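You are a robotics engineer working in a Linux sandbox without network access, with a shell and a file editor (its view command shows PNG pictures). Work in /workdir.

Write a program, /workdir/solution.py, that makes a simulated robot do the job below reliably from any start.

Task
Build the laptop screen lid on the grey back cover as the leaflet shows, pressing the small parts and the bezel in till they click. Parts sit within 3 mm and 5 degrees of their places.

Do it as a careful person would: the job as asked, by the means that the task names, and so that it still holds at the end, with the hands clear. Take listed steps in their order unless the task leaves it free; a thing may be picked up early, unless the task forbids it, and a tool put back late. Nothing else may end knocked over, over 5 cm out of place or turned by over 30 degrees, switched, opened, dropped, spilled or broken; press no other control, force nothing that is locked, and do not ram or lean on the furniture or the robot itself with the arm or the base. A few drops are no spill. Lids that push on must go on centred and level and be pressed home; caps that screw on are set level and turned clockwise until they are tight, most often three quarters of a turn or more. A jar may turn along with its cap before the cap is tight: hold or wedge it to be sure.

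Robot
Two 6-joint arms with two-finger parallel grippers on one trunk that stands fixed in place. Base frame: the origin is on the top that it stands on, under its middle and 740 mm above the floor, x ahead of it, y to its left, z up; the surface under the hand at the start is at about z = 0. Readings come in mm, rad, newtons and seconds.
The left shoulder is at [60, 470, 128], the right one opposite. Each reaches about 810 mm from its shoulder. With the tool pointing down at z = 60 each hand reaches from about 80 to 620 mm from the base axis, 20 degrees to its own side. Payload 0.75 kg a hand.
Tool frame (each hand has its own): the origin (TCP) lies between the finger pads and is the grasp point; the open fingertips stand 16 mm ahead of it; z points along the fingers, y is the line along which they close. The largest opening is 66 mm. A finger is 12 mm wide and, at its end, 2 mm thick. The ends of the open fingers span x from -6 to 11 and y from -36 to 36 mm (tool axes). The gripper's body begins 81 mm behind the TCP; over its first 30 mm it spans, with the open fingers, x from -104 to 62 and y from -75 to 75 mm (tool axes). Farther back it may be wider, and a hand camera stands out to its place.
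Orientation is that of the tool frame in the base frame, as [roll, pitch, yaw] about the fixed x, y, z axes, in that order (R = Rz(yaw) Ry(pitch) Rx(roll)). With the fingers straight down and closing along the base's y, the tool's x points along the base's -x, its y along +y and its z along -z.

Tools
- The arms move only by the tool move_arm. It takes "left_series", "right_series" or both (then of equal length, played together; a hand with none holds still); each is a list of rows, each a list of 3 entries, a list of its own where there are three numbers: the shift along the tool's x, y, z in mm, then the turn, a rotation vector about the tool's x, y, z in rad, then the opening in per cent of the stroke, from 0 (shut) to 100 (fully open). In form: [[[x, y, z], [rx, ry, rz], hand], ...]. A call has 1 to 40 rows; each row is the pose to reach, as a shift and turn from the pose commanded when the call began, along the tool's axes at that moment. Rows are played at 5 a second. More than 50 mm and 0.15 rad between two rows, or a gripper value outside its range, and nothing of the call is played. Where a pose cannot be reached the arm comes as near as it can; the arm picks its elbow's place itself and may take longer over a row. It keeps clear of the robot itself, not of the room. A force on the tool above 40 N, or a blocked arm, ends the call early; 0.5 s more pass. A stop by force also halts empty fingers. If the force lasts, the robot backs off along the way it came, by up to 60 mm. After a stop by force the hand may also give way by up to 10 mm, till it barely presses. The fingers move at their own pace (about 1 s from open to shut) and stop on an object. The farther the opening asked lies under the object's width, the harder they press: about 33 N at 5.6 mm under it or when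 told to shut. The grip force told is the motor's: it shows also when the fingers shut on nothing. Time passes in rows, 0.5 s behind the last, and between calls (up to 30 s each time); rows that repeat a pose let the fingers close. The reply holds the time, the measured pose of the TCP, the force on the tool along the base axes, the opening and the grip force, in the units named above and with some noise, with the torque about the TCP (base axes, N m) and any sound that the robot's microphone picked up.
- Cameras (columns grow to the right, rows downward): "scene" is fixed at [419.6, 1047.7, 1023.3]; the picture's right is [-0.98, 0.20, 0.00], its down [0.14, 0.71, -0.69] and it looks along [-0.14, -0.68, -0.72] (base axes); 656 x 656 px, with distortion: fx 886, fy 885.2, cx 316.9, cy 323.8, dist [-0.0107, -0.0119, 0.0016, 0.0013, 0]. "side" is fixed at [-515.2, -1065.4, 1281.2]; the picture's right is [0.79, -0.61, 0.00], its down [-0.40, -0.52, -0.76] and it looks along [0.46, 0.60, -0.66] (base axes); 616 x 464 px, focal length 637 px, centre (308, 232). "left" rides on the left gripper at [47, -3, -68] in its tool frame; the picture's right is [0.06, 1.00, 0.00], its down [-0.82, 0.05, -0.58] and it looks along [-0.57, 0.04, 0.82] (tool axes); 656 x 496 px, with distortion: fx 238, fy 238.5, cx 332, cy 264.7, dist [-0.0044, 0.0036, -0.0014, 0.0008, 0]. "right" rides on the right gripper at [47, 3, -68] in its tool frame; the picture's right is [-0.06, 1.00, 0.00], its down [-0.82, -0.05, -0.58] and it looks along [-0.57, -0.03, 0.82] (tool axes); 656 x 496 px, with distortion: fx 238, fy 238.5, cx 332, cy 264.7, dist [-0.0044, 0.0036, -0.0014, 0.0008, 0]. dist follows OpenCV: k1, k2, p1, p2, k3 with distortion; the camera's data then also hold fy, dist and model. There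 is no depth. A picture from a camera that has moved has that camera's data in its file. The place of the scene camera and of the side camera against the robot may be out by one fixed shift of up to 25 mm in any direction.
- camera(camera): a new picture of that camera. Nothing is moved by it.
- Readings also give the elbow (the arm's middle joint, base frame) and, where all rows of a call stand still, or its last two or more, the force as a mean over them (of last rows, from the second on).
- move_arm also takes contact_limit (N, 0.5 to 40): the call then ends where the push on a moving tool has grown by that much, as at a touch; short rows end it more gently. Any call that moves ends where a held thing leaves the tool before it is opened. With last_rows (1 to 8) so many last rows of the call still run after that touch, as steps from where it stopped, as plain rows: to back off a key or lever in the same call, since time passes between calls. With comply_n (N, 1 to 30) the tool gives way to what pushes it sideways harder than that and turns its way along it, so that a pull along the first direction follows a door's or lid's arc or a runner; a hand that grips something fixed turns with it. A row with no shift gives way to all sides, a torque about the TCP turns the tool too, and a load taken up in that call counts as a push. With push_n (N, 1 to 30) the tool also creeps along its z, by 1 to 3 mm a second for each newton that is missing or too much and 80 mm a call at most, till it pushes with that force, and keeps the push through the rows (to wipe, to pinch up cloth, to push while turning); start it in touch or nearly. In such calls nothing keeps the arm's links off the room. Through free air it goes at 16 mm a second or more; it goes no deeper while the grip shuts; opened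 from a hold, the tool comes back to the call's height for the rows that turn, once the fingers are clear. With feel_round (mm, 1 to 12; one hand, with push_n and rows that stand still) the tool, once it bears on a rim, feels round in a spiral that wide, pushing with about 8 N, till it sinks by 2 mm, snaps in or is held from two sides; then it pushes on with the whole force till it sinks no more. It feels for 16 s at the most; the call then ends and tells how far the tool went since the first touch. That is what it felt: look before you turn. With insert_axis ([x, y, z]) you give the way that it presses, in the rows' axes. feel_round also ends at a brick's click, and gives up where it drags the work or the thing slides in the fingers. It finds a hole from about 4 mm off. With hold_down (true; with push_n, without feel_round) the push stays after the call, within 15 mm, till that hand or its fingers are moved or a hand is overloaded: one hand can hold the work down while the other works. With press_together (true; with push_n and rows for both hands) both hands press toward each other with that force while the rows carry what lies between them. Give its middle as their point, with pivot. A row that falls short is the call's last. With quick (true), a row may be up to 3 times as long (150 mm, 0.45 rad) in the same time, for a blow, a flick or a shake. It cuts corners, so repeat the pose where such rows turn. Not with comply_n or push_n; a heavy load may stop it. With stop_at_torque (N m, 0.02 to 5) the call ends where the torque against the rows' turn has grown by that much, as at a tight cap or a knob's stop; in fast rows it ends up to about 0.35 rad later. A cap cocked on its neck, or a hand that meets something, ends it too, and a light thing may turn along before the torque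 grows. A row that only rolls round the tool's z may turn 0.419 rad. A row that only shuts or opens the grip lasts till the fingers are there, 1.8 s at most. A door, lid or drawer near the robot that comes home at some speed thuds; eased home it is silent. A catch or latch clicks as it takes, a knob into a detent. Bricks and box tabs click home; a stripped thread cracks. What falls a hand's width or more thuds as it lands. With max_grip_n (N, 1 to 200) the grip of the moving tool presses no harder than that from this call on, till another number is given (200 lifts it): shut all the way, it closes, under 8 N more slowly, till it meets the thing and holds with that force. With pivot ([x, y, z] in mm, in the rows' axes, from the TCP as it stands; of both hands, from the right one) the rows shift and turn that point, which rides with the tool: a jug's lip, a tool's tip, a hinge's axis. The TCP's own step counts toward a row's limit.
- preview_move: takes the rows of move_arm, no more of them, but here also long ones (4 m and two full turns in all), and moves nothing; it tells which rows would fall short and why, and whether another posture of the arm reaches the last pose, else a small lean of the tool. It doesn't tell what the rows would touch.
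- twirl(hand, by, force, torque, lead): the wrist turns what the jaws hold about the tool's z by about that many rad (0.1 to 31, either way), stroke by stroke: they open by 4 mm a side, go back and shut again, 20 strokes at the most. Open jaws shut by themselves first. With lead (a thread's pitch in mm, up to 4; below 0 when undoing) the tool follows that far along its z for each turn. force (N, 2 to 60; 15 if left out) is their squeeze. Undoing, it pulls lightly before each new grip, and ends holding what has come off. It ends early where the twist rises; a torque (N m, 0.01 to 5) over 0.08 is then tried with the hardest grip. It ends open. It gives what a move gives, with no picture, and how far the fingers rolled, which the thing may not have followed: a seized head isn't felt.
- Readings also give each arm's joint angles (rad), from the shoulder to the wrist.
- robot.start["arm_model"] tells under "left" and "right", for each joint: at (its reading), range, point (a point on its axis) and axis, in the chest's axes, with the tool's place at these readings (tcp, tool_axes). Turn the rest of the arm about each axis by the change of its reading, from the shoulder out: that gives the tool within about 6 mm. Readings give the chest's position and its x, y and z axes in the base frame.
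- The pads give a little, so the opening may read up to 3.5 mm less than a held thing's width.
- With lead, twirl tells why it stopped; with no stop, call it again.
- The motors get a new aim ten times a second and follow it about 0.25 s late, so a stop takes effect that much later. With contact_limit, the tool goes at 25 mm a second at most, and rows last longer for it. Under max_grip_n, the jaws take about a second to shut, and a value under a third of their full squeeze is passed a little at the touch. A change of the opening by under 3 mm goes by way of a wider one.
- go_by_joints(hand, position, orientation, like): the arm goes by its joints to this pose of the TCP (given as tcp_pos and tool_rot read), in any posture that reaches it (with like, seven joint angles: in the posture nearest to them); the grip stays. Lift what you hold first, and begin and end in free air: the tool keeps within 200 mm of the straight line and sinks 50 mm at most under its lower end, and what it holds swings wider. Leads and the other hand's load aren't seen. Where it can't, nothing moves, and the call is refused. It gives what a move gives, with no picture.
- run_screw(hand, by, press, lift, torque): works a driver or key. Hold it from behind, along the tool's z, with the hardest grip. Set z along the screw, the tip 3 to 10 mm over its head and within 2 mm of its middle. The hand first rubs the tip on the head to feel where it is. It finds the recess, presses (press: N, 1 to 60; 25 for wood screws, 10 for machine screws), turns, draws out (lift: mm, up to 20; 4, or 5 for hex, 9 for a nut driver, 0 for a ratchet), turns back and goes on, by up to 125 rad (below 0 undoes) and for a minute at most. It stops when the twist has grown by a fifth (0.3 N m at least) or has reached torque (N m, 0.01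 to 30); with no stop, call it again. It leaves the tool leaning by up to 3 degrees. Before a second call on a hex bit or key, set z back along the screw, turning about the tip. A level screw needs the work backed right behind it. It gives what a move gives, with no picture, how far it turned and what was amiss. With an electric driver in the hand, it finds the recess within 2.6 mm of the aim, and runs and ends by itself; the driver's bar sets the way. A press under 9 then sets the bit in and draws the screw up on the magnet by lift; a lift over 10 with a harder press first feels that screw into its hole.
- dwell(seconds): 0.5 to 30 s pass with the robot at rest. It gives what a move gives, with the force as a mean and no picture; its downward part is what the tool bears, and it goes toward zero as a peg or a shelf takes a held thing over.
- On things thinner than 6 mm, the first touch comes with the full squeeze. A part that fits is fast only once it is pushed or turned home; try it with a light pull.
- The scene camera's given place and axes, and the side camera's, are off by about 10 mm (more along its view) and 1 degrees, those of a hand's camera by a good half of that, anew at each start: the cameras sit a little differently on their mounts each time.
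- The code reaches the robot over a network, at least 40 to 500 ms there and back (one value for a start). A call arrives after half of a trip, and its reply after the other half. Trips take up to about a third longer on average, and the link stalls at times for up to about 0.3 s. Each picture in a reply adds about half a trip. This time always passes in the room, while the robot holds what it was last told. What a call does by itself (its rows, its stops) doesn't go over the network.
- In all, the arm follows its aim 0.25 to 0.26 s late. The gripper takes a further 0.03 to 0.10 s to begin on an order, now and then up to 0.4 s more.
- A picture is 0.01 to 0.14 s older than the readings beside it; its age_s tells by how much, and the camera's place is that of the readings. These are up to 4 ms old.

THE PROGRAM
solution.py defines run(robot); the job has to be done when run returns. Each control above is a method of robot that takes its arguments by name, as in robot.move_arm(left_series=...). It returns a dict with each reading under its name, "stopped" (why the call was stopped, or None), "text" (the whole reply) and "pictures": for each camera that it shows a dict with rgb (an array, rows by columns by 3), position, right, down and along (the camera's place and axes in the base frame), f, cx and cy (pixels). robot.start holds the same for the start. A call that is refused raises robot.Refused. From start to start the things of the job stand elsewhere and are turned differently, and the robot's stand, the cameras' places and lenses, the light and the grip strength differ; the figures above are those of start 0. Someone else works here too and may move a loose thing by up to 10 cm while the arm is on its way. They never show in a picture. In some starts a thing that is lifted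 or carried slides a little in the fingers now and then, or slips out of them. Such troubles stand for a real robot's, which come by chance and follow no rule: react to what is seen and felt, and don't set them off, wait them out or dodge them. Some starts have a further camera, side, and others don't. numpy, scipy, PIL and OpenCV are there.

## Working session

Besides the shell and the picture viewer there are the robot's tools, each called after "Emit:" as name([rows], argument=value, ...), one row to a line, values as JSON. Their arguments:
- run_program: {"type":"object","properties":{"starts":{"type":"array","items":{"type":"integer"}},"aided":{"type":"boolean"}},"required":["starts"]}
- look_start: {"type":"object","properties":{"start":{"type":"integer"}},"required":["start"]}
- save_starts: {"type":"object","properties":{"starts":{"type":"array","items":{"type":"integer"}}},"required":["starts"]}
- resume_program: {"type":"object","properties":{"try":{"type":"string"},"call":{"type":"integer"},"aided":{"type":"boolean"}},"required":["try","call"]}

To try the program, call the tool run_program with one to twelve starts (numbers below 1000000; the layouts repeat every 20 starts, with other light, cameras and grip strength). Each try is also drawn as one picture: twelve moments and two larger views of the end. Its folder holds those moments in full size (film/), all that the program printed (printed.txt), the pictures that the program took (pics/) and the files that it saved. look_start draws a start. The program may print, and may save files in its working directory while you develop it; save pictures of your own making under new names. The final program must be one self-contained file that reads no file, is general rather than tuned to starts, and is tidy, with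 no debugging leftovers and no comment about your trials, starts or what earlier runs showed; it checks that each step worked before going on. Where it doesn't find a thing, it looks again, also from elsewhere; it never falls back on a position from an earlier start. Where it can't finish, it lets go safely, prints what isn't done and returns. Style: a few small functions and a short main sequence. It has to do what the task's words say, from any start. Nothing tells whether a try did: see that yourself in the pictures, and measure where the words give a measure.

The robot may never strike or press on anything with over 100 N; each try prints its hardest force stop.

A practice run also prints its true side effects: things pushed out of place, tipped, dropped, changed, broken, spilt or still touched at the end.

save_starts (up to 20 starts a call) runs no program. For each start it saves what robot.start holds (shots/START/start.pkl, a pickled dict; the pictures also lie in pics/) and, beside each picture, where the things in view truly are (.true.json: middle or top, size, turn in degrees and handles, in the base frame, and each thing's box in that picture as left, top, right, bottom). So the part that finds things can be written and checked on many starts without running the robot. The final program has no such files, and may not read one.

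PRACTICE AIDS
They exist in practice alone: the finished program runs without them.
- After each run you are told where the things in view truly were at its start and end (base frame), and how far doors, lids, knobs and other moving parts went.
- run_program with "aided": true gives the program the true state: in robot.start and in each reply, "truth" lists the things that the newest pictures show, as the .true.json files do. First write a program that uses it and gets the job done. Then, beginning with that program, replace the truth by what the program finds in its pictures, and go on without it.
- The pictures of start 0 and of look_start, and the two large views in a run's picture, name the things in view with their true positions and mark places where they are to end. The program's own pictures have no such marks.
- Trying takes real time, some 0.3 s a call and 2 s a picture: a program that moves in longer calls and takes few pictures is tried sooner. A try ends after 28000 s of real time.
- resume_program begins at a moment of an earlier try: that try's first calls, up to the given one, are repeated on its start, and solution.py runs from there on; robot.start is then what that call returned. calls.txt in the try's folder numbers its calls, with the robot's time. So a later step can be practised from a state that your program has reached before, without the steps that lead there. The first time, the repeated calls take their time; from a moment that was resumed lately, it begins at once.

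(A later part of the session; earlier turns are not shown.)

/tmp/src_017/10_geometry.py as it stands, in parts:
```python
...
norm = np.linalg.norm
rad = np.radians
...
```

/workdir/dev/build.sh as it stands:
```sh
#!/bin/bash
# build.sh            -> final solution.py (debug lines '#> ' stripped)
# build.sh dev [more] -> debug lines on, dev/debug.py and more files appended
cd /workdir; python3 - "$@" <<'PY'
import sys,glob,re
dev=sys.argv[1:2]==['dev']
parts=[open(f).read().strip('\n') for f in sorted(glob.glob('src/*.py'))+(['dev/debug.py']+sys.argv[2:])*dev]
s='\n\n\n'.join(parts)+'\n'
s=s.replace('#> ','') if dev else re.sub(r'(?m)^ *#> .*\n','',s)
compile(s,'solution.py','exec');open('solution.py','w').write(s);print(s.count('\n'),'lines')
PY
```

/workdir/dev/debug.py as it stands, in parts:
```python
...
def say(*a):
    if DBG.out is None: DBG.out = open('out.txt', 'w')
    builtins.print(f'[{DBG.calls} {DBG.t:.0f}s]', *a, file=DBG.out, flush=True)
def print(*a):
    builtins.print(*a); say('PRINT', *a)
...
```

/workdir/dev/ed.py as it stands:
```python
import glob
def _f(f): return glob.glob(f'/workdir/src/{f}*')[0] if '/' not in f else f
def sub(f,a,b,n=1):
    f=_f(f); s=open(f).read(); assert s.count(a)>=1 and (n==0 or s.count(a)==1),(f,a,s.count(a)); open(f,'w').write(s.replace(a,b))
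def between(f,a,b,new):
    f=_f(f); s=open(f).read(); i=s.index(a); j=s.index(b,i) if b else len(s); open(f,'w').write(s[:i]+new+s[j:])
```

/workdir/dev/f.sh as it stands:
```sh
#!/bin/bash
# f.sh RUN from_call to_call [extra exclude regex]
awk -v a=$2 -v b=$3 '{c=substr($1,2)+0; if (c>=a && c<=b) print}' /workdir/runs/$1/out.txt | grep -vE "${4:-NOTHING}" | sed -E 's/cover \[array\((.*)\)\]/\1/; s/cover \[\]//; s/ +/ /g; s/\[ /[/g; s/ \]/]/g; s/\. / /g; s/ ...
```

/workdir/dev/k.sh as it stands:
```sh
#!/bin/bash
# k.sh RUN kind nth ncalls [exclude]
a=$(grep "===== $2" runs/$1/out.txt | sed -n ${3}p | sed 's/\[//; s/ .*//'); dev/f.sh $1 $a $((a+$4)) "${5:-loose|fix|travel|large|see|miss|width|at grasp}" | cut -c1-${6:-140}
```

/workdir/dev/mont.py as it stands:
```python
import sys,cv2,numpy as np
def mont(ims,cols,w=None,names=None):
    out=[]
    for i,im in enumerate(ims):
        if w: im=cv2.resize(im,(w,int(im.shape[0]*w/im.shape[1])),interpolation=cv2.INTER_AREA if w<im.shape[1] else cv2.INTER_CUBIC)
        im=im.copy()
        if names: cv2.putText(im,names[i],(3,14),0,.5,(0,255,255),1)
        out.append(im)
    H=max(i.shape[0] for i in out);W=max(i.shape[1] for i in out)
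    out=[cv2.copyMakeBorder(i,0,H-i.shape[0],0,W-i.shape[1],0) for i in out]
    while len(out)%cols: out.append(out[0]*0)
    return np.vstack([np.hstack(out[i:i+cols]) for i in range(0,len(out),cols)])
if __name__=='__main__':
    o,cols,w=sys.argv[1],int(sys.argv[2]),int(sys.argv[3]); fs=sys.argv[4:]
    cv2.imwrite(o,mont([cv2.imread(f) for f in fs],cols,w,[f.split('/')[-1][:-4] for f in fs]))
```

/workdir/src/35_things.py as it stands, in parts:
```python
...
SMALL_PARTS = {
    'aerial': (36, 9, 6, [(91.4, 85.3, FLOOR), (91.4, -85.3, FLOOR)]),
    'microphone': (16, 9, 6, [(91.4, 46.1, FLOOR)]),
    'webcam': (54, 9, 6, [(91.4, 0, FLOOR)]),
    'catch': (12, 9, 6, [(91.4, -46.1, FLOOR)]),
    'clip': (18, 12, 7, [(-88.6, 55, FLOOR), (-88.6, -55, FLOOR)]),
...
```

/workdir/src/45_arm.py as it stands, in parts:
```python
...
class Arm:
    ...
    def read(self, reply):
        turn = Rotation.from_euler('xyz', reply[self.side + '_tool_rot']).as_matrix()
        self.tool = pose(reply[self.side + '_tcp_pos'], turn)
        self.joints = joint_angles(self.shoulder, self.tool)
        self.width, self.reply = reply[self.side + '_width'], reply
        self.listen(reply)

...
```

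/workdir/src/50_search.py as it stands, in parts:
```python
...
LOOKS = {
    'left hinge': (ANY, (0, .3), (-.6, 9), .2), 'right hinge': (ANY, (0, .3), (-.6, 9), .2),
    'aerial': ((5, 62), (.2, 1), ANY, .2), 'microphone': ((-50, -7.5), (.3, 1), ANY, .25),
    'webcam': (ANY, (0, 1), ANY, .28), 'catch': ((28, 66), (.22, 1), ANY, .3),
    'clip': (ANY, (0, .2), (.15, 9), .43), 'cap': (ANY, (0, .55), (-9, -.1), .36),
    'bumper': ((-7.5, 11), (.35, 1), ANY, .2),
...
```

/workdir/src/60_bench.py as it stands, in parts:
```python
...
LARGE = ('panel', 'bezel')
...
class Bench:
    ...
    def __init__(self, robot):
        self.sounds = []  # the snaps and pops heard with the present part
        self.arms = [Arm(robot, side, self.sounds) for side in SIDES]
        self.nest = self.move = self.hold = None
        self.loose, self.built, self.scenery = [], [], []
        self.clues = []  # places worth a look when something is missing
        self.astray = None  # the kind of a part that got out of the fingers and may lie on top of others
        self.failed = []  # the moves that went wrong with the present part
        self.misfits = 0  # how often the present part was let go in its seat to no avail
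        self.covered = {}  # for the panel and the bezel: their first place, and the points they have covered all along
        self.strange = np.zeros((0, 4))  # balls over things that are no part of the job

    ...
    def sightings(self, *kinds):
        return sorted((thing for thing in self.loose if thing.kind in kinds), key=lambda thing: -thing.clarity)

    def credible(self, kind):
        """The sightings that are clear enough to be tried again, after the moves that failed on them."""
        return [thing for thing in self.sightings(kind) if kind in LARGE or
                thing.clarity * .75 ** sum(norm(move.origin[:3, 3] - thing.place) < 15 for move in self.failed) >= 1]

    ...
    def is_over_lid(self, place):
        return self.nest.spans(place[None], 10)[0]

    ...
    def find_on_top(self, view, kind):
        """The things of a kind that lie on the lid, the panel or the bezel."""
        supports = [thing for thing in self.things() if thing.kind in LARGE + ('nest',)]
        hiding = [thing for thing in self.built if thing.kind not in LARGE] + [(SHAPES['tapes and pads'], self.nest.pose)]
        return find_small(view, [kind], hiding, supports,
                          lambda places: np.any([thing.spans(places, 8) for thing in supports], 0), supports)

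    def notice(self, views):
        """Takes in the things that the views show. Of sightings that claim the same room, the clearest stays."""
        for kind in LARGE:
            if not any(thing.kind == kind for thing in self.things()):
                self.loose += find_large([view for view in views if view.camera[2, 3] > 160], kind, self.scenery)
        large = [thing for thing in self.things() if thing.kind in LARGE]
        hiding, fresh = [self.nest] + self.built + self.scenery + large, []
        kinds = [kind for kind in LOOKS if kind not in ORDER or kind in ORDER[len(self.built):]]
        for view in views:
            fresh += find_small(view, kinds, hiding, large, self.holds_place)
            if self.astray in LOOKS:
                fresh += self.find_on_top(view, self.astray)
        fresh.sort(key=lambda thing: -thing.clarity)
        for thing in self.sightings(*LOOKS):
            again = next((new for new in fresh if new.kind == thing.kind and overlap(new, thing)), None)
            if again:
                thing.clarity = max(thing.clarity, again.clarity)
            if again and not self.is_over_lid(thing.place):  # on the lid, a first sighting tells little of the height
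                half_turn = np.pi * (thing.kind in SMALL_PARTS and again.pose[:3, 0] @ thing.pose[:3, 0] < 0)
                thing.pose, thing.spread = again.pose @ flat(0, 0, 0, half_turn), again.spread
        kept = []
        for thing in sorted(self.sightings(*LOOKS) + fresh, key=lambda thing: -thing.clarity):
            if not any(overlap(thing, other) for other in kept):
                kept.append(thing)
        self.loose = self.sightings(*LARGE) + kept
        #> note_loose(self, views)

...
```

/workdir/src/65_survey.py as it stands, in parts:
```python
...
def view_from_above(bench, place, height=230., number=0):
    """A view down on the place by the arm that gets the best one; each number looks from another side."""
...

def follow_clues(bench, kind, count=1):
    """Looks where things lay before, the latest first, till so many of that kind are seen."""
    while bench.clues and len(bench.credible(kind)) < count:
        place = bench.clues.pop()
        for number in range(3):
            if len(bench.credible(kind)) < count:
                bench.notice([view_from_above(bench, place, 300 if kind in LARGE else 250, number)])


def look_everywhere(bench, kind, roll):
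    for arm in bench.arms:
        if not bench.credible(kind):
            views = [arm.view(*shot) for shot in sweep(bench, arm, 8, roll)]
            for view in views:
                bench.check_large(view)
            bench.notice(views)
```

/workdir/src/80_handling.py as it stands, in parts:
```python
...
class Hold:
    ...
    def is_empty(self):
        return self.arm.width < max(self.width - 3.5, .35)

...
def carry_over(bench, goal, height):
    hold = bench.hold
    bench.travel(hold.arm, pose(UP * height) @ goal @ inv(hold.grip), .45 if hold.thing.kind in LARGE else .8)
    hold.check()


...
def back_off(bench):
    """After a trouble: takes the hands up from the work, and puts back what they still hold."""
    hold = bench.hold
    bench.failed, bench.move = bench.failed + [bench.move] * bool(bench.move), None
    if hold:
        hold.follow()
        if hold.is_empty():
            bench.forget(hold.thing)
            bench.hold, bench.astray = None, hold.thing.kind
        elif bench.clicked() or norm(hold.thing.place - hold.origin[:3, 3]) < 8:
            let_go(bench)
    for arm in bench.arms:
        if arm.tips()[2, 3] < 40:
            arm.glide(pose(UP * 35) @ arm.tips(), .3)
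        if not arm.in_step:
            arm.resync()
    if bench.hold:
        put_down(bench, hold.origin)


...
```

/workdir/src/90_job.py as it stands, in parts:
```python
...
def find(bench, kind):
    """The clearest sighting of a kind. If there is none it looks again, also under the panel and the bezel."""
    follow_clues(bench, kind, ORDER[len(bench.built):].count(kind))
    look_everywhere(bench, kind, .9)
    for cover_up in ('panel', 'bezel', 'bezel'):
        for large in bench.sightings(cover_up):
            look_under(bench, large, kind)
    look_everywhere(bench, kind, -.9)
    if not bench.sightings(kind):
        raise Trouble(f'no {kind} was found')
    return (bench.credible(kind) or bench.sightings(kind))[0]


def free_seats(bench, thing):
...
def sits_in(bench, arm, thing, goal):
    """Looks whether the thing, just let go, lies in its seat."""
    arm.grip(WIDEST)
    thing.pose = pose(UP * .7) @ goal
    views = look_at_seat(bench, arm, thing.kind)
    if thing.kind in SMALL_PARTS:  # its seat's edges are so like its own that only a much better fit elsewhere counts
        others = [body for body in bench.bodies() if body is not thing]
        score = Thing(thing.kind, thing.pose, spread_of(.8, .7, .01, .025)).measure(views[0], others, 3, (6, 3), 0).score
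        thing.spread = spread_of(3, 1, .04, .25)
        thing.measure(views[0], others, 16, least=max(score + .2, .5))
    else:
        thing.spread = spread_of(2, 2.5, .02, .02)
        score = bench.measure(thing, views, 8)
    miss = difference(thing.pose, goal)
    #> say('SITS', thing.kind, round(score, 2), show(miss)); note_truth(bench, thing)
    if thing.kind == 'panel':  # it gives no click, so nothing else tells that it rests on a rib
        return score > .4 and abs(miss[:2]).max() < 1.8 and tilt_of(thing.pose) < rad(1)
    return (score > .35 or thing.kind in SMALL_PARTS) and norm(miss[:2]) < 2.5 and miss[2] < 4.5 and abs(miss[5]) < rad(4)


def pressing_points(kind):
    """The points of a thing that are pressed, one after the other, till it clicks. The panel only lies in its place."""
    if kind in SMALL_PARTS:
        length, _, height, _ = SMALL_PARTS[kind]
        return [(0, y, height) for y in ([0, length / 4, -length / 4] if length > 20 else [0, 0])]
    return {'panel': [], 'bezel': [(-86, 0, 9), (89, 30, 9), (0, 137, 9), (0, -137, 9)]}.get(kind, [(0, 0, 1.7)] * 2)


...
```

```bash
cd /workdir && dev/k.sh 022_start82 webcam 1 85 "loose|fix|travel|large|see panel|see bezel|width" 150
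```

```text
[201] TRUE microphone [91 46 9 0 0 0] tilt 0 [9.0, 16.0] est-true [0.4 0.1 0.7] 
[201] ===== webcam
[201] == move webcam left 3.1 grasp [-0 2 5.1 0 38 -90] from [73.4 -21.5 -0.3 -0 -0 124.4] to [450.2 -36.3 9 0 0 -177.2]
[204] see webcam 204 0.60/86 [0 -0 0 -0 0 0] [-280 36 0.6 0 0 121.8]
[206] see webcam 206 0.61/115 [-0.5 0.4 0.1 -0 0 -0.1] [-280.4 36.5 0.7 0 0 121.7]
[209] at grasp [-0.7 -0.2 -0.2 0.3 0 0.2] bias [-0.9 -0.6 0.6 -1.5 -1 -2.7]
[212] see webcam 212 0.77/101 [-0.1 -0 0.1 -0 -0 -0.1] [-279.3 35 28.3 -0.1 0.4 121.7]
[212] TRUE webcam [-279 35 28 0 0 122] tilt 0 [28.0, 34.0] est-true [-0.3 0 0.3] 
[214] see webcam 214 0.50/66 [0 0 0 -0 -0.2 -0.2] [93.5 3.7 32.2 -0.3 -0 -180]
[214] TRUE webcam [93 3 33 0 0 180] tilt 1 [33.0, 39.0] est-true [0.5 0.7 -0.9] 
[217] miss [-1.1 1.3 -5.7 0.2 0.1 -0.1]
[217] TRUE webcam [92 -1 17 0 0 180] tilt 1 [17.0, 23.0] est-true [0.5 -0.4 -0.8] 
[218] press 0 [0.1 -0.6 1.1 0.1 0.4 0.2] [-2.0, 2.4, 3.1] 7.9
[218] TOUCH webcam [0.1 -0.6 1.1 0.1 0.4 0.2]
[219] press 2 [0.3 -1.4 1.3 -0.3 0.4 0.2] [-0.4, 0.3, 5.4] 7.9
[224] see webcam 224 0.54/99 [8 0.3 -0.2 0.2 1.2 0.1] [99.4 -0.1 9.5 -0.2 -1.2 -179.9]
[224] SITS webcam 0.32 [8 0.3 0.5 0.2 1.2 0.1]
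[224] TRUE webcam [92 -1 10 0 0 180] tilt 0 [10.0, 17.0] est-true [7.4 0.9 -0.5] 
[224] PRINT the webcam does not sit in its seat
[224] == move webcam right 5.2 grasp [-0 -0.5 3.3 0 10 90] from [458.2 -36 9.5 -0.2 -1.2 -177.1] to [450.2 -36.3 9 0 0 -177.2]
[227] see webcam 227 0.58/84 [0.5 0.3 -0.3 0.1 0.1 0.2] [99.9 0.2 9.2 -0.3 -1.3 -179.7]
[228] TEXT heard: snap
[232] see webcam 232 0.46/88 [0.2 -0.2 -0.1 -0.1 -0 0.1] [100.1 -0 9.1 -0.2 -1.3 -179.6]
[238] at grasp [-0.3 -0.3 -5.1 -1.2 0.1 0.1] bias [0.5 13 0.3 -1.2 -1.6 -0.3]
[241] PRINT the fingers did not get down beside the webcam
[244] see webcam 244 0.53/108 [0.6 -0.2 0 -0.5 -4.3 0.4] [91.4 -0 9.7 0 0 180]
[244] SITS webcam 0.43 [0 0 0.7 0 0 0]
[244] TRUE webcam [92 1 9 0 0 180] tilt 0 [9.0, 16.0] est-true [-0.6 -1 0.7] [1., 1]
[244] ===== catch
[244] == move catch right 0.0 grasp [0 0 2.6 0 0 -90] from [238.3 -239.3 -0 0 0 133.3] to [452.4 -82.3 9 0 0 2.8]
[246] see catch 246 0.88/23 [0 -0 -0 0 0 -0.6] [-131.6 -192.8 -0 0 -0 128.8]
[251] see catch 251 0.69/24 [-0.2 0.7 -0 0 -0 0.7] [-131.9 -192.2 -0 -0 -0 129.6]
[257] at grasp [0.1 0.5 -0.1 0.2 -0.1 -0] bias [0.6 2.3 0.9 0.5 -2.3 0.3]
[260] see catch 260 0.83/9 [-0 -0 -0 -0 0 -0] [-131.3 -191.4 27.6 -0.1 0.1 129.6]
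[260] TRUE catch [-129 -192 28 0 0 130] tilt 0 [28.0, 34.0] est-true [-2.3 0.6 -0.4] [1., 1]
[262] see catch 262 0.77/8 [0 -0.1 0 0 -0 -0] [91.3 -48.2 32.5 -0.1 0.3 -0.1]
[262] TRUE catch [92 -48 32 0 0 0] tilt 0 [32.0, 38.0] est-true [-0.7 -0 0.5] [1., 1]
[269] miss [0.3 -0.2 -4.9 -0 0.4 -0.3]
[269] TRUE catch [91 -46 14 0 0 0] tilt 0 [14.0, 21.0] est-true [0.1 0.1 1.4] [1., 1]
[273] miss [-1.8 -1.1 -5.2 -0.2 0.9 0.1]
[273] TRUE catch [93 -45 15 0 0 0] tilt 1 [15.0, 21.0] est-true [0.2 -0.1 0.7] [1., 1]
[275] miss [-1.2 -1.2 -5.5 -0.3 0.8 0.1]
[275] TRUE catch [93 -45 15 0 0 0] tilt 1 [15.0, 22.0] est-true [-0.3 0.1 1] [1., 1]
[276] TEXT heard: snap
[276] press 0 [0.4 0.8 1.3 -0.1 -0.4 -0] [-3.2, -2.6, 3.9] 7.8
[276] TOUCH catch [0.4 0.8 1.3 -0.1 -0.4 -0]
[281] see catch 281 0.84/22 [0 0.1 -0.2 -0.1 0 0.6] [91.4 -46.1 9.7 0 0 -0]
[281] SITS catch 0.84 [0 0 0.7 0 0 0]
[281] TRUE catch [92 -45 9 0 0 0] tilt 0 [9.0, 16.0] est-true [-0.6 -1.1 0.7] [0., 1]
[281] ===== clip
[281] == move clip left 0.0 grasp [0 0 3.6 0 0 -90] from [136.3 65.2 -0.1 0 -0 12.4] to [267.7 9.8 9 0 0 2.8]
[284] see clip 284 0.75/26 [-0 0 0 -0 0 0.8] [-216.5 116.2 0.1 -0 0 10.4]
```

```bash
cd /workdir && python3 - <<'E'
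import glob,re,collections,numpy as np
S=collections.defaultdict(list)
for f in sorted(glob.glob('runs/0[12][0-9]_*/out.txt')):
    if f<'runs/018': continue
    L=open(f).read().split('\n')
    for i,l in enumerate(L):
        m=re.search(r'SITS (\w+( hinge)?) ([\d.]+) \[(.*)\]',l)
        if m:
            v=np.array(m[4].split(),float); k=m[1]
            s2=re.search(r'([\d.]+)/',L[i-1]); 
            S[k].append((float(m[3]),float(s2[1]) if s2 else 0))
            if k not in('panel','bezel') and (np.hypot(*v[:2])>2 or abs(v[5])>3) or k=='bezel' and np.hypot(*v[:2])>1.3:
                print(f[5:16],re.sub(' +',' ',l),s2 and s2[1],re.sub(' +',' ',L[i+1].split('TRUE')[-1])[:60])
for k,v in S.items():
    v=np.array(v); print(k,len(v),np.percentile(v[:,0],[0,5,25,50]).round(2),np.percentile(v[:,1]-v[:,0],[50,95,100]).round(2))
E
dev/f.sh 022_start81 375 445 "fix|loose" | cut -c1-150 | head -50
```

```text
022_start82 [224 452s] SITS webcam 0.32 [8. 0.3 0.5 0.2 1.2 0.1] 0.54  webcam [ 92. -1. 10. 0. 0. 180.] tilt 0 [10.0, 17.0] est-tr
022_start88 [401 881s] SITS bezel 0.74 [ 0.8 -1.7 0.9 -0.4 -0. 0.1] 0.77  bezel [ 1. -2. 11. 0. 0. 0.] tilt 1 [11.0, 24.0] est-true [
022_start88 [494 1048s] SITS bezel 0.73 [ 1.8 0.1 -0.6 0.3 -0.2 -0. ] 0.77  bezel [ 2. 0. 11. 0. 0. 0.] tilt 0 [11.0, 20.0] est-true [-
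left hinge 23 [0.7  0.79 0.86 0.88] [0. 0. 0.]
right hinge 23 [0.8  0.81 0.84 0.86] [0. 0. 0.]
aerial 46 [0.57 0.61 0.66 0.7 ] [0.01 0.06 0.11]
microphone 23 [0.72 0.82 0.86 0.89] [0.01 0.03 0.04]
webcam 24 [0.31 0.32 0.35 0.38] [0.1  0.2  0.22]
catch 23 [0.68 0.68 0.72 0.79] [0.02 0.06 0.07]
clip 45 [0.7  0.71 0.79 0.84] [0.01 0.06 0.11]
panel 22 [0.78 0.81 0.84 0.86] [-0.03  0.02  0.03]
bezel 23 [0.67 0.71 0.74 0.77] [0.04 0.1  0.14]
cap 46 [0.32 0.44 0.6  0.68] [0.02 0.2  0.3 ]
bumper 51 [0.6  0.72 0.82 0.86] [0.01 0.05 0.1 ]
[375] see clip 375 0.90/41 [-0.5 -0.2 0 0.3 -0.1 0.2] [-88.6 -55 9.7 0 0 180]
[375] SITS clip 0.88 [0 0 0.7 0 0 0]
[375] TRUE clip [-89 -54 9 0 0 180] tilt 0 [9.0, 16.0] est-true [0.4 -1 0.7] 
[375] ===== panel
[375] == move panel left 1.3 grasp [3.5 85.3 7.7 0 10 180] from [353.5 550.7 2.5 -0 0.3 -87.1] to [379.5 -50.4 12 0 0 2.7]
[375] travel right [275 -470 200 0 0 30] [36]
[376] travel left [438.9 551.5 50.1 0 9.7 92.9] [29]
[378] see panel 378 0.65/257 [5 -1.2 -1.5 -0 0.1 -0.3] [10.4 600.2 0.9 -0.1 0.3 -90.1]
[378] see panel 378 0.65/257 [0 -0 -0 0 0 -0] [10.4 600.2 0.9 -0.1 0.3 -90.1]
[378] == move panel left 4.0 grasp [2.5 85.3 7.7 0 10 0] from [358.5 549.5 0.9 -0.1 0.3 -87.4] to [379.5 -50.4 12 0 0 2.7]
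[378] travel left [443.8 550.9 48.3 -0.2 10.3 -87.4] [25]
[380] see panel 380 0.95/261 [0.2 -0.1 -0.2 0.1 -0 0.1] [10.6 600.1 0.7 -0.1 0.4 -90]
[380] see panel 380 0.95/261 [0 -0 0 0 -0 0] [10.6 600.1 0.7 -0.1 0.5 -90]
[380] == move panel left 4.1 grasp [3.5 85.3 7.7 0 10 180] from [358.7 549.4 0.7 -0.1 0.5 -87.2] to [379.5 -50.4 12 0 0 2.7]
[380] travel left [444.1 549.9 48.2 0.1 9.5 92.8] [26]
[382] see panel 382 0.65/240 [-0.1 0 0 -0.1 0 -0.1] [10.5 600.1 0.8 -0.1 0.4 -90]
[382] see panel 382 0.65/240 [-0 0 0 -0 -0 -0] [10.5 600.1 0.8 -0.1 0.4 -90.1]
[389] see panel 389 0.21/24 [-0.1 1.2 -0.2 0.1 0.2 0.7] [10.5 600.1 0.8 -0.1 0.4 -90.1]
[389] PRINT the panel is no longer between the fingers
[390] travel left [338.9 538.9 214.4 -0 0 14.9] [23]
[392] large panel 392 0.63 450 [371.4 545.5 0.2 -0 0.6 93.3]
[392] large panel 392 0.93 641 [371 552 0.1 0.1 0.2 -86.9]
[392] large panel 392 0.44 305 [403.8 545 -0.3 0.6 -7.1 93.1]
[392] large panel 392 0.6 431 [391.2 553.1 2.7 1.9 -1.3 -87.2]
[392] == move panel left 8.5 grasp [4 85.3 8.4 0 20 180] from [371 552 0.1 0.1 0.2 -86.9] to [379.5 -50.4 12 0 0 2.7]
[392] travel left [456.4 552.6 48.6 -0.1 19.8 93.1] [28]
[394] see panel 394 0.66/251 [-0 -0.4 0.5 -0 0.3 0] [23 601.6 0.7 -0.2 0.2 -89.5]
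[394] see panel 394 0.66/253 [0 -0 0 0 0 0] [23 601.6 0.7 -0.2 0.2 -89.5]
[399] see panel 399 0.84/134 [0 0.3 -0.1 -0.1 -0 -0.2] [23 601.9 0.6 -0.2 0.1 -89.8]
[401] at grasp [-0.6 -0.8 -0.1 0.1 0.4 -0.2] bias [2 5.4 1.8 -1 -1 0.2]
[402] width 1.3
[404] see panel 404 0.80/100 [0.2 -0.8 -2.2 -0 -1.6 0.4] [22.3 602.5 23.2 0.7 0.2 -89.4]
[404] TRUE panel [22 602 20 0 0 -89] tilt 1 [20.0, 47.0] est-true [0.3 0.5 3.2] 
[404] travel left [378.6 35 45.4 1.2 20 -177.1] [-9 -10 -10 -8 -11 10 -2]
[407] side view 90 15 True 73
[407] travel right [382 -208.7 84.8 0 15 -87.3] [73]
[410] see panel 409 0.83/103 [-0.3 -0.2 -0 0.2 -0.3 -0.1] [0.5 2.2 28.1 1 0.4 0.1]
[410] see panel 410 0.83/325 [0.4 1.3 -0.6 0 0.4 0.3] [1 3.4 27.5 1 0.7 0.4]
[410] TRUE panel [1 3 23 0 0 0] tilt 1 [23.0, 53.0] est-true [-0 0.4 4.5] 
[419] see panel 418 0.85/108 [0 -0.8 0.5 -0.3 0.2 -0.1] [2.5 -0.7 16 -0.4 0.2 0.1]
[419] see panel 419 0.82/358 [-0.4 0.9 -1.5 0.7 0.1 -0.2] [2.2 0.2 14.5 0.3 0.3 -0.1]
[419] TRUE panel [2 0 13 0 0 0] tilt 1 [13.0, 37.0] est-true [0.2 0.2 1.5] 
[419] miss [0.8 -0.1 0 -0.2 -0.3 0.1]
[427] see panel 426 0.84/107 [0.7 -0.5 1.4 -0.8 0.2 0.4] [4.8 -0.4 21.1 -0.6 0.4 0.5]
[427] see panel 427 0.81/346 [-1.2 0.6 -0.8 0.7 -0.3 -0.4] [3.6 0.3 20.2 0.1 0 0.1]
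[427] TRUE panel [3 0 20 0 0 0] tilt 0 [20.0, 42.0] est-true [0.6 0.3 0.2] 
[427] miss [-0.6 -0.3 -5.7 -0.1 -0 -0.1]
[433] see panel 432 0.83/106 [0.8 -0.9 0.9 -0.5 -0 0.3] [4.1 -2.1 21 -0.7 -0.2 0.2]
[433] see panel 433 0.82/356 [-0.3 0.9 -0.5 0.5 0.1 -0.3] [3.8 -1.2 20.5 -0.2 -0.1 -0.1]
[433] TRUE panel [4 -1 19 0 0 0] tilt 0 [19.0, 43.0] est-true [-0.2 -0.2 1.5] 
```

```bash
cd /workdir && grep -n "astray" src/*.py && python3 - <<'E'
import sys; sys.path.insert(0,'dev')
from ed import *
sub('60',"self.astray = None  # the kind of a part that got out of the fingers and may lie on top of others","self.astray = set()  # the kinds of parts that got out of the fingers and may lie on top of others")
sub('60',"""            if self.astray in LOOKS:
                fresh += self.find_on_top(view, self.astray)
""","""            for kind in self.astray.intersection(kinds):
                fresh += self.find_on_top(view, kind)
""")
sub('80',"            bench.hold, bench.astray = None, hold.thing.kind\n","            bench.astray.add(hold.thing.kind)\n            bench.hold = None\n")
E
grep -n "astray" src/*.py
```

```text
src/60_bench.py:23:        self.astray = None  # the kind of a part that got out of the fingers and may lie on top of others
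src/60_bench.py:125:            if self.astray in LOOKS:
src/60_bench.py:126:                fresh += self.find_on_top(view, self.astray)
src/80_handling.py:264:            bench.hold, bench.astray = None, hold.thing.kind
src/90_job.py:127:    bench.astray, bench.misfits = thing.kind, bench.misfits + 1
src/90_job.py:182:    count, bench.astray, bench.failed, bench.misfits = len(bench.built), None, [], 0
src/60_bench.py:23:        self.astray = set()  # the kinds of parts that got out of the fingers and may lie on top of others
src/60_bench.py:125:            for kind in self.astray.intersection(kinds):
src/80_handling.py:264:            bench.astray.add(hold.thing.kind)
src/90_job.py:127:    bench.astray, bench.misfits = thing.kind, bench.misfits + 1
src/90_job.py:182:    count, bench.astray, bench.failed, bench.misfits = len(bench.built), None, [], 0
```

```bash
cd /workdir && python3 - <<'E'
import sys; sys.path.insert(0,'dev')
from ed import *
sub('80',"""    hold = bench.hold
    bench.failed, bench.move = bench.failed + [bench.move] * bool(bench.move), None
""","""    hold, move, bench.move = bench.hold, bench.move, None
    if move:
        bench.failed.append(move)
        if hold.is_empty() if hold else bench.is_over_lid(move.thing.place):
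            bench.astray.add(move.thing.kind)
""")
sub('80',"            bench.astray.add(hold.thing.kind)\n            bench.hold = None\n","            bench.hold = None\n")
sub('90',"    bench.astray, bench.misfits = thing.kind, bench.misfits + 1\n","    bench.misfits += 1\n")
sub('90',"count, bench.astray, bench.failed, bench.misfits = len(bench.built), None, [], 0\n    for _ in range(15):","count, bench.move, bench.failed, bench.misfits = len(bench.built), None, [], 0\n    for _ in range(18):")
sub('90',"""    look_everywhere(bench, kind, -.9)
    if not bench.sightings(kind):
""","""    look_everywhere(bench, kind, -.9)
    if not bench.credible(kind):
        bench.astray.add(kind)
        bench.clues.append(bench.nest.place)
    if not bench.sightings(kind):
""")
sub('90',"least=max(score + .2, .5))","least=max(score + .2, .6))")
sub('90',"""    return (score > .35 or thing.kind in SMALL_PARTS) and norm(miss[:2]) < 2.5 and miss[2] < 4.5 and abs(miss[5]) < rad(4)
""","""    play = min(1 + .4 * bench.misfits, 2.5) if thing.kind == 'bezel' else 2.5
    return (score > .35 or thing.kind in SMALL_PARTS) and norm(miss[:2]) < play and miss[2] < 4.5 and abs(miss[5]) < rad(4)
""")
sub('90',"""    return {'panel': [], 'bezel': [(-86, 0, 9), (89, 30, 9), (0, 137, 9), (0, -137, 9)]}.get(kind, [(0, 0, 1.7)] * 2)
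""","""    all_round = [(x, y, 9) for x, y in ((-86, 0), (89, 30), (0, 137), (0, -137), (-86, 0))]
    return {'panel': [], 'bezel': all_round}.get(kind, [(0, 0, 1.7)] * 2)
""")
between('65',"def follow_clues","def look_everywhere",'''def follow_clues(bench, kind, count=1):
    """Looks where things lay before, the latest first, till so many of that kind are seen beyond doubt."""
    def missing():
        return sum(thing.clarity > 1.5 for thing in bench.credible(kind)) < count

    while bench.clues and missing():
        place = bench.clues.pop()
        for number in range(3):
            if missing():
                bench.notice([view_from_above(bench, place, 300 if kind in LARGE else 250, number)])


''')
E
cat dev/B.py dev/ck.py; cat dev/S.py | head -40
```

```text
import sys; sys.path.insert(0,'/workdir/dev')
from S import *
def load_bench(run,n):
    f=open(f'/workdir/runs/{run}/check.pkl','rb');L=[]
    while True:
        try: L.append(pickle.load(f))
        except EOFError: break
    c=[c for c in L if len(c['built'])==n][0]
    st=pickle.load(open(glob.glob('/workdir/shots/*/start.pkl')[0],'rb'))
    b=Bench(type('R',(),dict(start=st)));b.nest=Thing('nest',c['nest'])
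    for k in ('loose','built','scenery'): setattr(b,k,[Thing(*t) for t in c[k]])
    for a,d in zip(b.arms,c['arms']):
        a.calibration.errors,a.calibration.samples=d.pop('errors'),d.pop('samples');vars(a).update(d)
    return b
if __name__=='__main__':
  for run in ('017_start0','017_start7','017_start9','017_start10','017_start12','017_start13'):
    for n,kind in ((9,'panel'),(10,'bezel')):
        b=load_bench(run,n);t=b.sightings(kind)[0];m=plan_move(b,t,free_seats(b,kind))
        m.arm.joints=m.arm.joints_for(pose(UP*25)@m.goal@m.grasp);h=b.other(m.arm);h.opening=WIDEST
        p=side_view_pose(b,h);print(run,kind,m.arm.side,showp(m.grasp),showp(inv(b.nest.pose)@p),h.reaches(p),round(b.clearance(h,[h.joints_for(p)])),len(t.footprint()))
"ck.py RUN n_built [RUN n_built ...] -> dev/ck_out.py (append with build.sh dev dev/ck_out.py); prints call numbers for resume_program"
import sys,pickle,base64,zlib
out=[]
for run,n in zip(sys.argv[1::2],sys.argv[2::2]):
    f=open(f'/workdir/runs/{run}/check.pkl','rb');L=[]
    while True:
        try: L.append(pickle.load(f))
        except EOFError: break
    c=[c for c in L if len(c['built'])==int(n)][0];out.append(c);print(run,n,'call',c['call'],'t',c['t'])
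open('/workdir/dev/ck_out.py','w').write('CHECK = %r\n'%base64.b64encode(zlib.compress(pickle.dumps(out))))
import glob,pickle,json,sys,time,os
for _f in sorted(glob.glob('/workdir/src/*.py')): exec(compile(open(_f).read(),_f,'exec'))
sys.path.insert(0,'/workdir/dev')
from mont import mont
np.set_printoptions(suppress=True,precision=1,linewidth=200)
def show(d): return np.array2string(np.r_[d[:3], np.degrees(d[3:])], precision=1)
def showp(T): return show(np.r_[T[:3, 3], Rotation.from_matrix(T[:3, :3]).as_euler('xyz')])
def wr(n,im): cv2.imwrite(f'/workdir/view/{n}.png',np.ascontiguousarray(im[:,:,::-1]))
def rundir(r): return glob.glob(f'/workdir/runs/{r}')[0]
def picture(run,n):
    cams=[int(l.split()[0]) for l in open(rundir(run)+'/calls.txt') if l.strip().endswith('camera')]
    fs=sorted((f for f in glob.glob(f'{rundir(run)}/pics/*.png') if not os.path.basename(f).startswith('000')),key=lambda f:int(os.path.basename(f).split('_')[0]))
    assert len(fs)<=len(cams),(len(fs),len(cams))
    f=fs[cams.index(n)]; p=json.load(open(f[:-4]+'.json')); p['rgb']=cv2.imread(f)[:,:,::-1].copy(); return p
def fits(run):
    out=[];f=open(rundir(run)+'/fits.pkl','rb')
    while True:
        try: out.append(pickle.load(f))
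        except EOFError: return out
def view_of(run,e):
    v=View(picture(run,e['n']),e['camera']); v.free=cv2.imdecode(e['free'],0); v.n=e['n']; v.spread=spread_of(2,1,.008,.008); v.pivot=carry(v.camera,(0,0,83)); return v
def bodies_of(e): return [(SHAPES[k],T) for k,T in e['bodies'] if k in SHAPES]
def overlay(v,bodies,others=(),k=2,im=None,col=(0,255,0)):
    P,D,W,w,_=visible_edges(v,bodies,others)
    if im is None: im=cv2.resize(v.rgb,None,fx=k,fy=k,interpolation=cv2.INTER_CUBIC)
    if not len(P): return im
    u,n,_=v.edge_normals(P,D)
    o,st=edge_candidates(v,u,n,W,3);j=(st*np.exp(-o*o/4)).argmax(1)
    for i,a in enumerate(u):
        p=(a*k+(k-1)/2); good=st[i,j[i]]*np.exp(-.5*(o[i,j[i]]/1.2)**2)>.3
        if 0<=p[0]<im.shape[1]-1 and 0<=p[1]<im.shape[0]-1: im[int(round(p[1])),int(round(p[0]))]=col if good else (255,0,0)
    return im
def bright(im,g=.7): return (255*(im/255.)**g).astype('u1')
```

```bash
cd /workdir && python3 dev/ck.py 022_start97 8 && cat >> dev/ck_out.py <<'E'
_r = restore
def restore(bench):
    ok = _r(bench); bench.astray = {'clip'}; say('clues', bench.clues); return ok
ORDER = ORDER[:9]
E
./dev/build.sh dev dev/ck_out.py
```

```text
022_start97 8 call 349 t 699.3
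1971 lines
```

Emit:
resume_program(try="022_start97", call=349, aided=true)

```text
start 97: the program ran to its end; ended at 778 s after 42 calls; force stops 0; side effects: none; picture: runs/023_start97/film.png
truly, at the start (base frame, mm): new display panel middle [321.0, 230.0, 26.0], turned -156.0 degrees; left lid hinge middle [468.0, 151.0, 5.0], turned -180.0 degrees; hinge cap middle [277.0, 472.0, 4.0], turned -49.0 degrees; copper aerial middle [118.0, -16.0, 3.0], turned 132.0 degrees; white wire clip middle [132.0, 37.0, 3.0], turned 114.0 degrees; right lid hinge middle [544.0, -263.0, 5.0], turned -102.0 degrees; hinge cap middle [312.0, -405.0, 4.0], turned -1.0 degrees; copper aerial middle [302.0, -158.0, 3.0], turned -10.0 degrees; white wire clip middle [459.0, -114.0, 3.0], turned -145.0 degrees; green webcam board middle [361.0, 321.0, 3.0], turned -82.0 degrees; pink microphone middle [81.0, -72.0, 3.0], turned 148.0 degrees; gold lid catch middle [166.0, 11.0, 3.0], turned -148.0 degrees; new black bezel middle [328.0, -315.0, 17.0], turned 0.0 degrees; red bumper middle [137.0, 107.0, 4.0], turned 35.0 degrees; red bumper middle [163.0, -32.0, 4.0], turned 3.0 degrees; grey back cover middle [313.0, 50.0, 11.0], turned -90.0 degrees
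truly, at the end (base frame, mm): new display panel middle [294.0, 609.0, 11.0], turned 150.0 degrees; left lid hinge middle [259.0, 165.0, 14.0], turned -90.0 degrees; hinge cap middle [277.0, 472.0, 4.0], turned -49.0 degrees; copper aerial middle [405.0, 135.0, 12.0], turned 90.0 degrees; white wire clip middle [225.0, 104.0, 12.0], turned 90.0 degrees; right lid hinge middle [259.0, -66.0, 14.0], turned -89.0 degrees; hinge cap middle [312.0, -405.0, 4.0], turned -1.0 degrees; copper aerial middle [405.0, -35.0, 12.0], turned 90.0 degrees; white wire clip middle [225.0, -6.0, 12.0], turned -90.0 degrees; green webcam board middle [405.0, 50.0, 12.0], turned -90.0 degrees; pink microphone middle [405.0, 96.0, 12.0], turned 90.0 degrees; gold lid catch middle [405.0, 4.0, 12.0], turned 90.0 degrees; new black bezel middle [314.0, -327.0, 16.0], turned 30.0 degrees; red bumper middle [137.0, 107.0, 4.0], turned 35.0 degrees; red bumper middle [163.0, -32.0, 4.0], turned 3.0 degrees
```

```bash
cd /workdir && dev/f.sh 023_start97 0 999 "travel|fix|see panel|see bezel|miss" | cut -c1-230
```

```text
[0] restored 349 699.3 699.5
[349] pose now - then [0 -0.5 0.1 -0.1 -0.1 -0.3]
[349] pose now - then [-0.1 -0.3 -0.1 0 0 0]
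[349] clues [array([225.6, 104.6, 15.6])]
[349] ===== clip
[352] loose [352] bezel -1,-376 5.6~2; bumper -151,-83 3.3~2; bumper -177,57 3.1~1; cap -34,422 1.3~2; clip -89,53 1.4~2; clip 103,-469 1.0~457; long bar -71,-366 2.1; panel -18,561 7.1~2; short bar -
[354] loose [354] bezel -0,-376 5.6~2; bumper -150,-82 3.3~1; bumper -177,56 3.1~1; cap -34,422 1.3~2; clip -89,53 1.9~2; clip 103,-469 1.0~457; long bar -71,-366 2.1; panel -17,562 7.1~3; short bar -
[354] == move clip left 4.9 grasp [0 0 3.6 0 0 -90] from [225.5 102 9 0 -0 1.2] to [225.5 103.9 9 0 0 1.1]
[356] loose [356] bezel 1,-376 5.6~1; bumper -150,-82 3.3~1; bumper -177,56 3.1~1; cap -34,422 1.3~2; clip -89,53 1.9~2; clip 103,-469 1.0~457; long bar -71,-366 2.1; panel -17,562 7.1~3; short bar -6
[356] see clip 356 0.71/28 [-0.5 1.4 0.3 -0.3 -0 0.3] [-89.1 54.4 9.2 -0.3 -0 0.4]
[356] == move clip left 4.2 grasp [0 0 3.6 0 0 0] from [225 103.3 9.2 -0.3 -0 1.5] to [225.5 103.9 9 0 0 1.1]
[358] loose [358] bezel 1,-376 5.6~1; bumper -150,-82 3.3~1; bumper -177,56 3.1~1; cap -34,422 1.3~2; clip -89,54 1.9~1; clip 103,-469 1.0~457; long bar -71,-366 2.1; panel -17,562 7.1~3; short bar -6
[358] see clip 358 0.84/34 [-0.1 -0.2 0.3 0 -0.3 0.1] [-89.2 54.2 9.6 -0.3 -0.3 0.4]
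[358] == move clip left 3.8 grasp [0 0 3.6 0 0 -90] from [225 103.1 9.6 -0.3 -0.3 1.5] to [225.5 103.9 9 0 0 1.1]
[360] loose [360] bezel -0,-380 5.6~4; bumper -150,-82 3.3~1; bumper -177,56 3.1~1; cap -34,422 1.3~2; clip -89,54 1.9~1; clip 103,-469 1.0~457; long bar -71,-366 2.1; panel -17,562 7.1~3; short bar -
[360] see clip 360 0.76/30 [0.1 0.4 0.2 -0.2 0 0.1] [-89.1 54.6 9.8 -0.4 -0.3 0.5]
[363] see clip 363 0.80/42 [0.1 0.1 0.3 -0.5 -0 0] [-89.1 54.7 10.1 -1 -0.3 0.6]
[364] at grasp [-0.4 0.3 0.2 -0.2 0.1 -0.1] bias [0 0.2 -1 -1 1.2 0.8]
[365] width 11.1
[367] see clip 367 0.52/13 [-0.1 -0.2 0 -0 -0 0] [-88.6 54.4 38.9 -0.9 -0.3 0.5]
[367] TRUE clip [-88 55 39 0 0 -179] tilt 0 [39.0, 46.0] est-true [-0.6 -0.4 -0.1] [1., 1]
[369] see clip 369 0.54/14 [-0 -0.2 0 -0 -0 0] [-89.9 55.7 32.6 0.5 -0.1 0.1]
[369] TRUE clip [-89 56 33 0 0 180] tilt 2 [33.0, 40.0] est-true [-0.9 -0.1 -0.4] [1., 1]
[374] TRUE clip [-87 54 17 0 0 180] tilt 1 [17.0, 24.0] est-true [-0.9 -0.6 0] [1., 1]
[375] press 0 [-0.3 -0.8 0.8 0.7 0.7 0] [0.2, 1.5, 2.4] 11.1
[375] TOUCH clip [-0.3 -0.8 0.8 0.7 0.7 0]
[376] press 2 [-0.3 -1.8 -0.4 0.7 0.7 -0.1] [-0.9, 0.5, 10.2] 11.1
[381] see clip 381 0.72/30 [-0.3 0.1 0.4 -0.3 0 0.6] [-88.6 55 9.7 0 0 0]
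[381] SITS clip 0.7 [0 0 0.7 0 0 0]
[381] TRUE clip [-88 54 9 0 0 180] tilt 0 [9.0, 16.0] est-true [-0.6 1 0.7] [1., 0]
[387] poke [-88.6 55 16] 0 [0.2 -0.9 0.7 0.2 -0.4 -0.1] [-0.6, 1.9, 2.4]
[388] TEXT heard: snap
[388] poke [-88.6 55 16] 3 [-0 -0.4 0.4 0.3 -0.3 0.1] [-1.2, 3.2, 10.5]
[390] TRUE clip [-88 54 9 0 0 180] tilt 0 [9.0, 16.0] est-true [-0.6 1 0.7] [1., 0]
[391] END ['snap'] real 785 cpu 9
```

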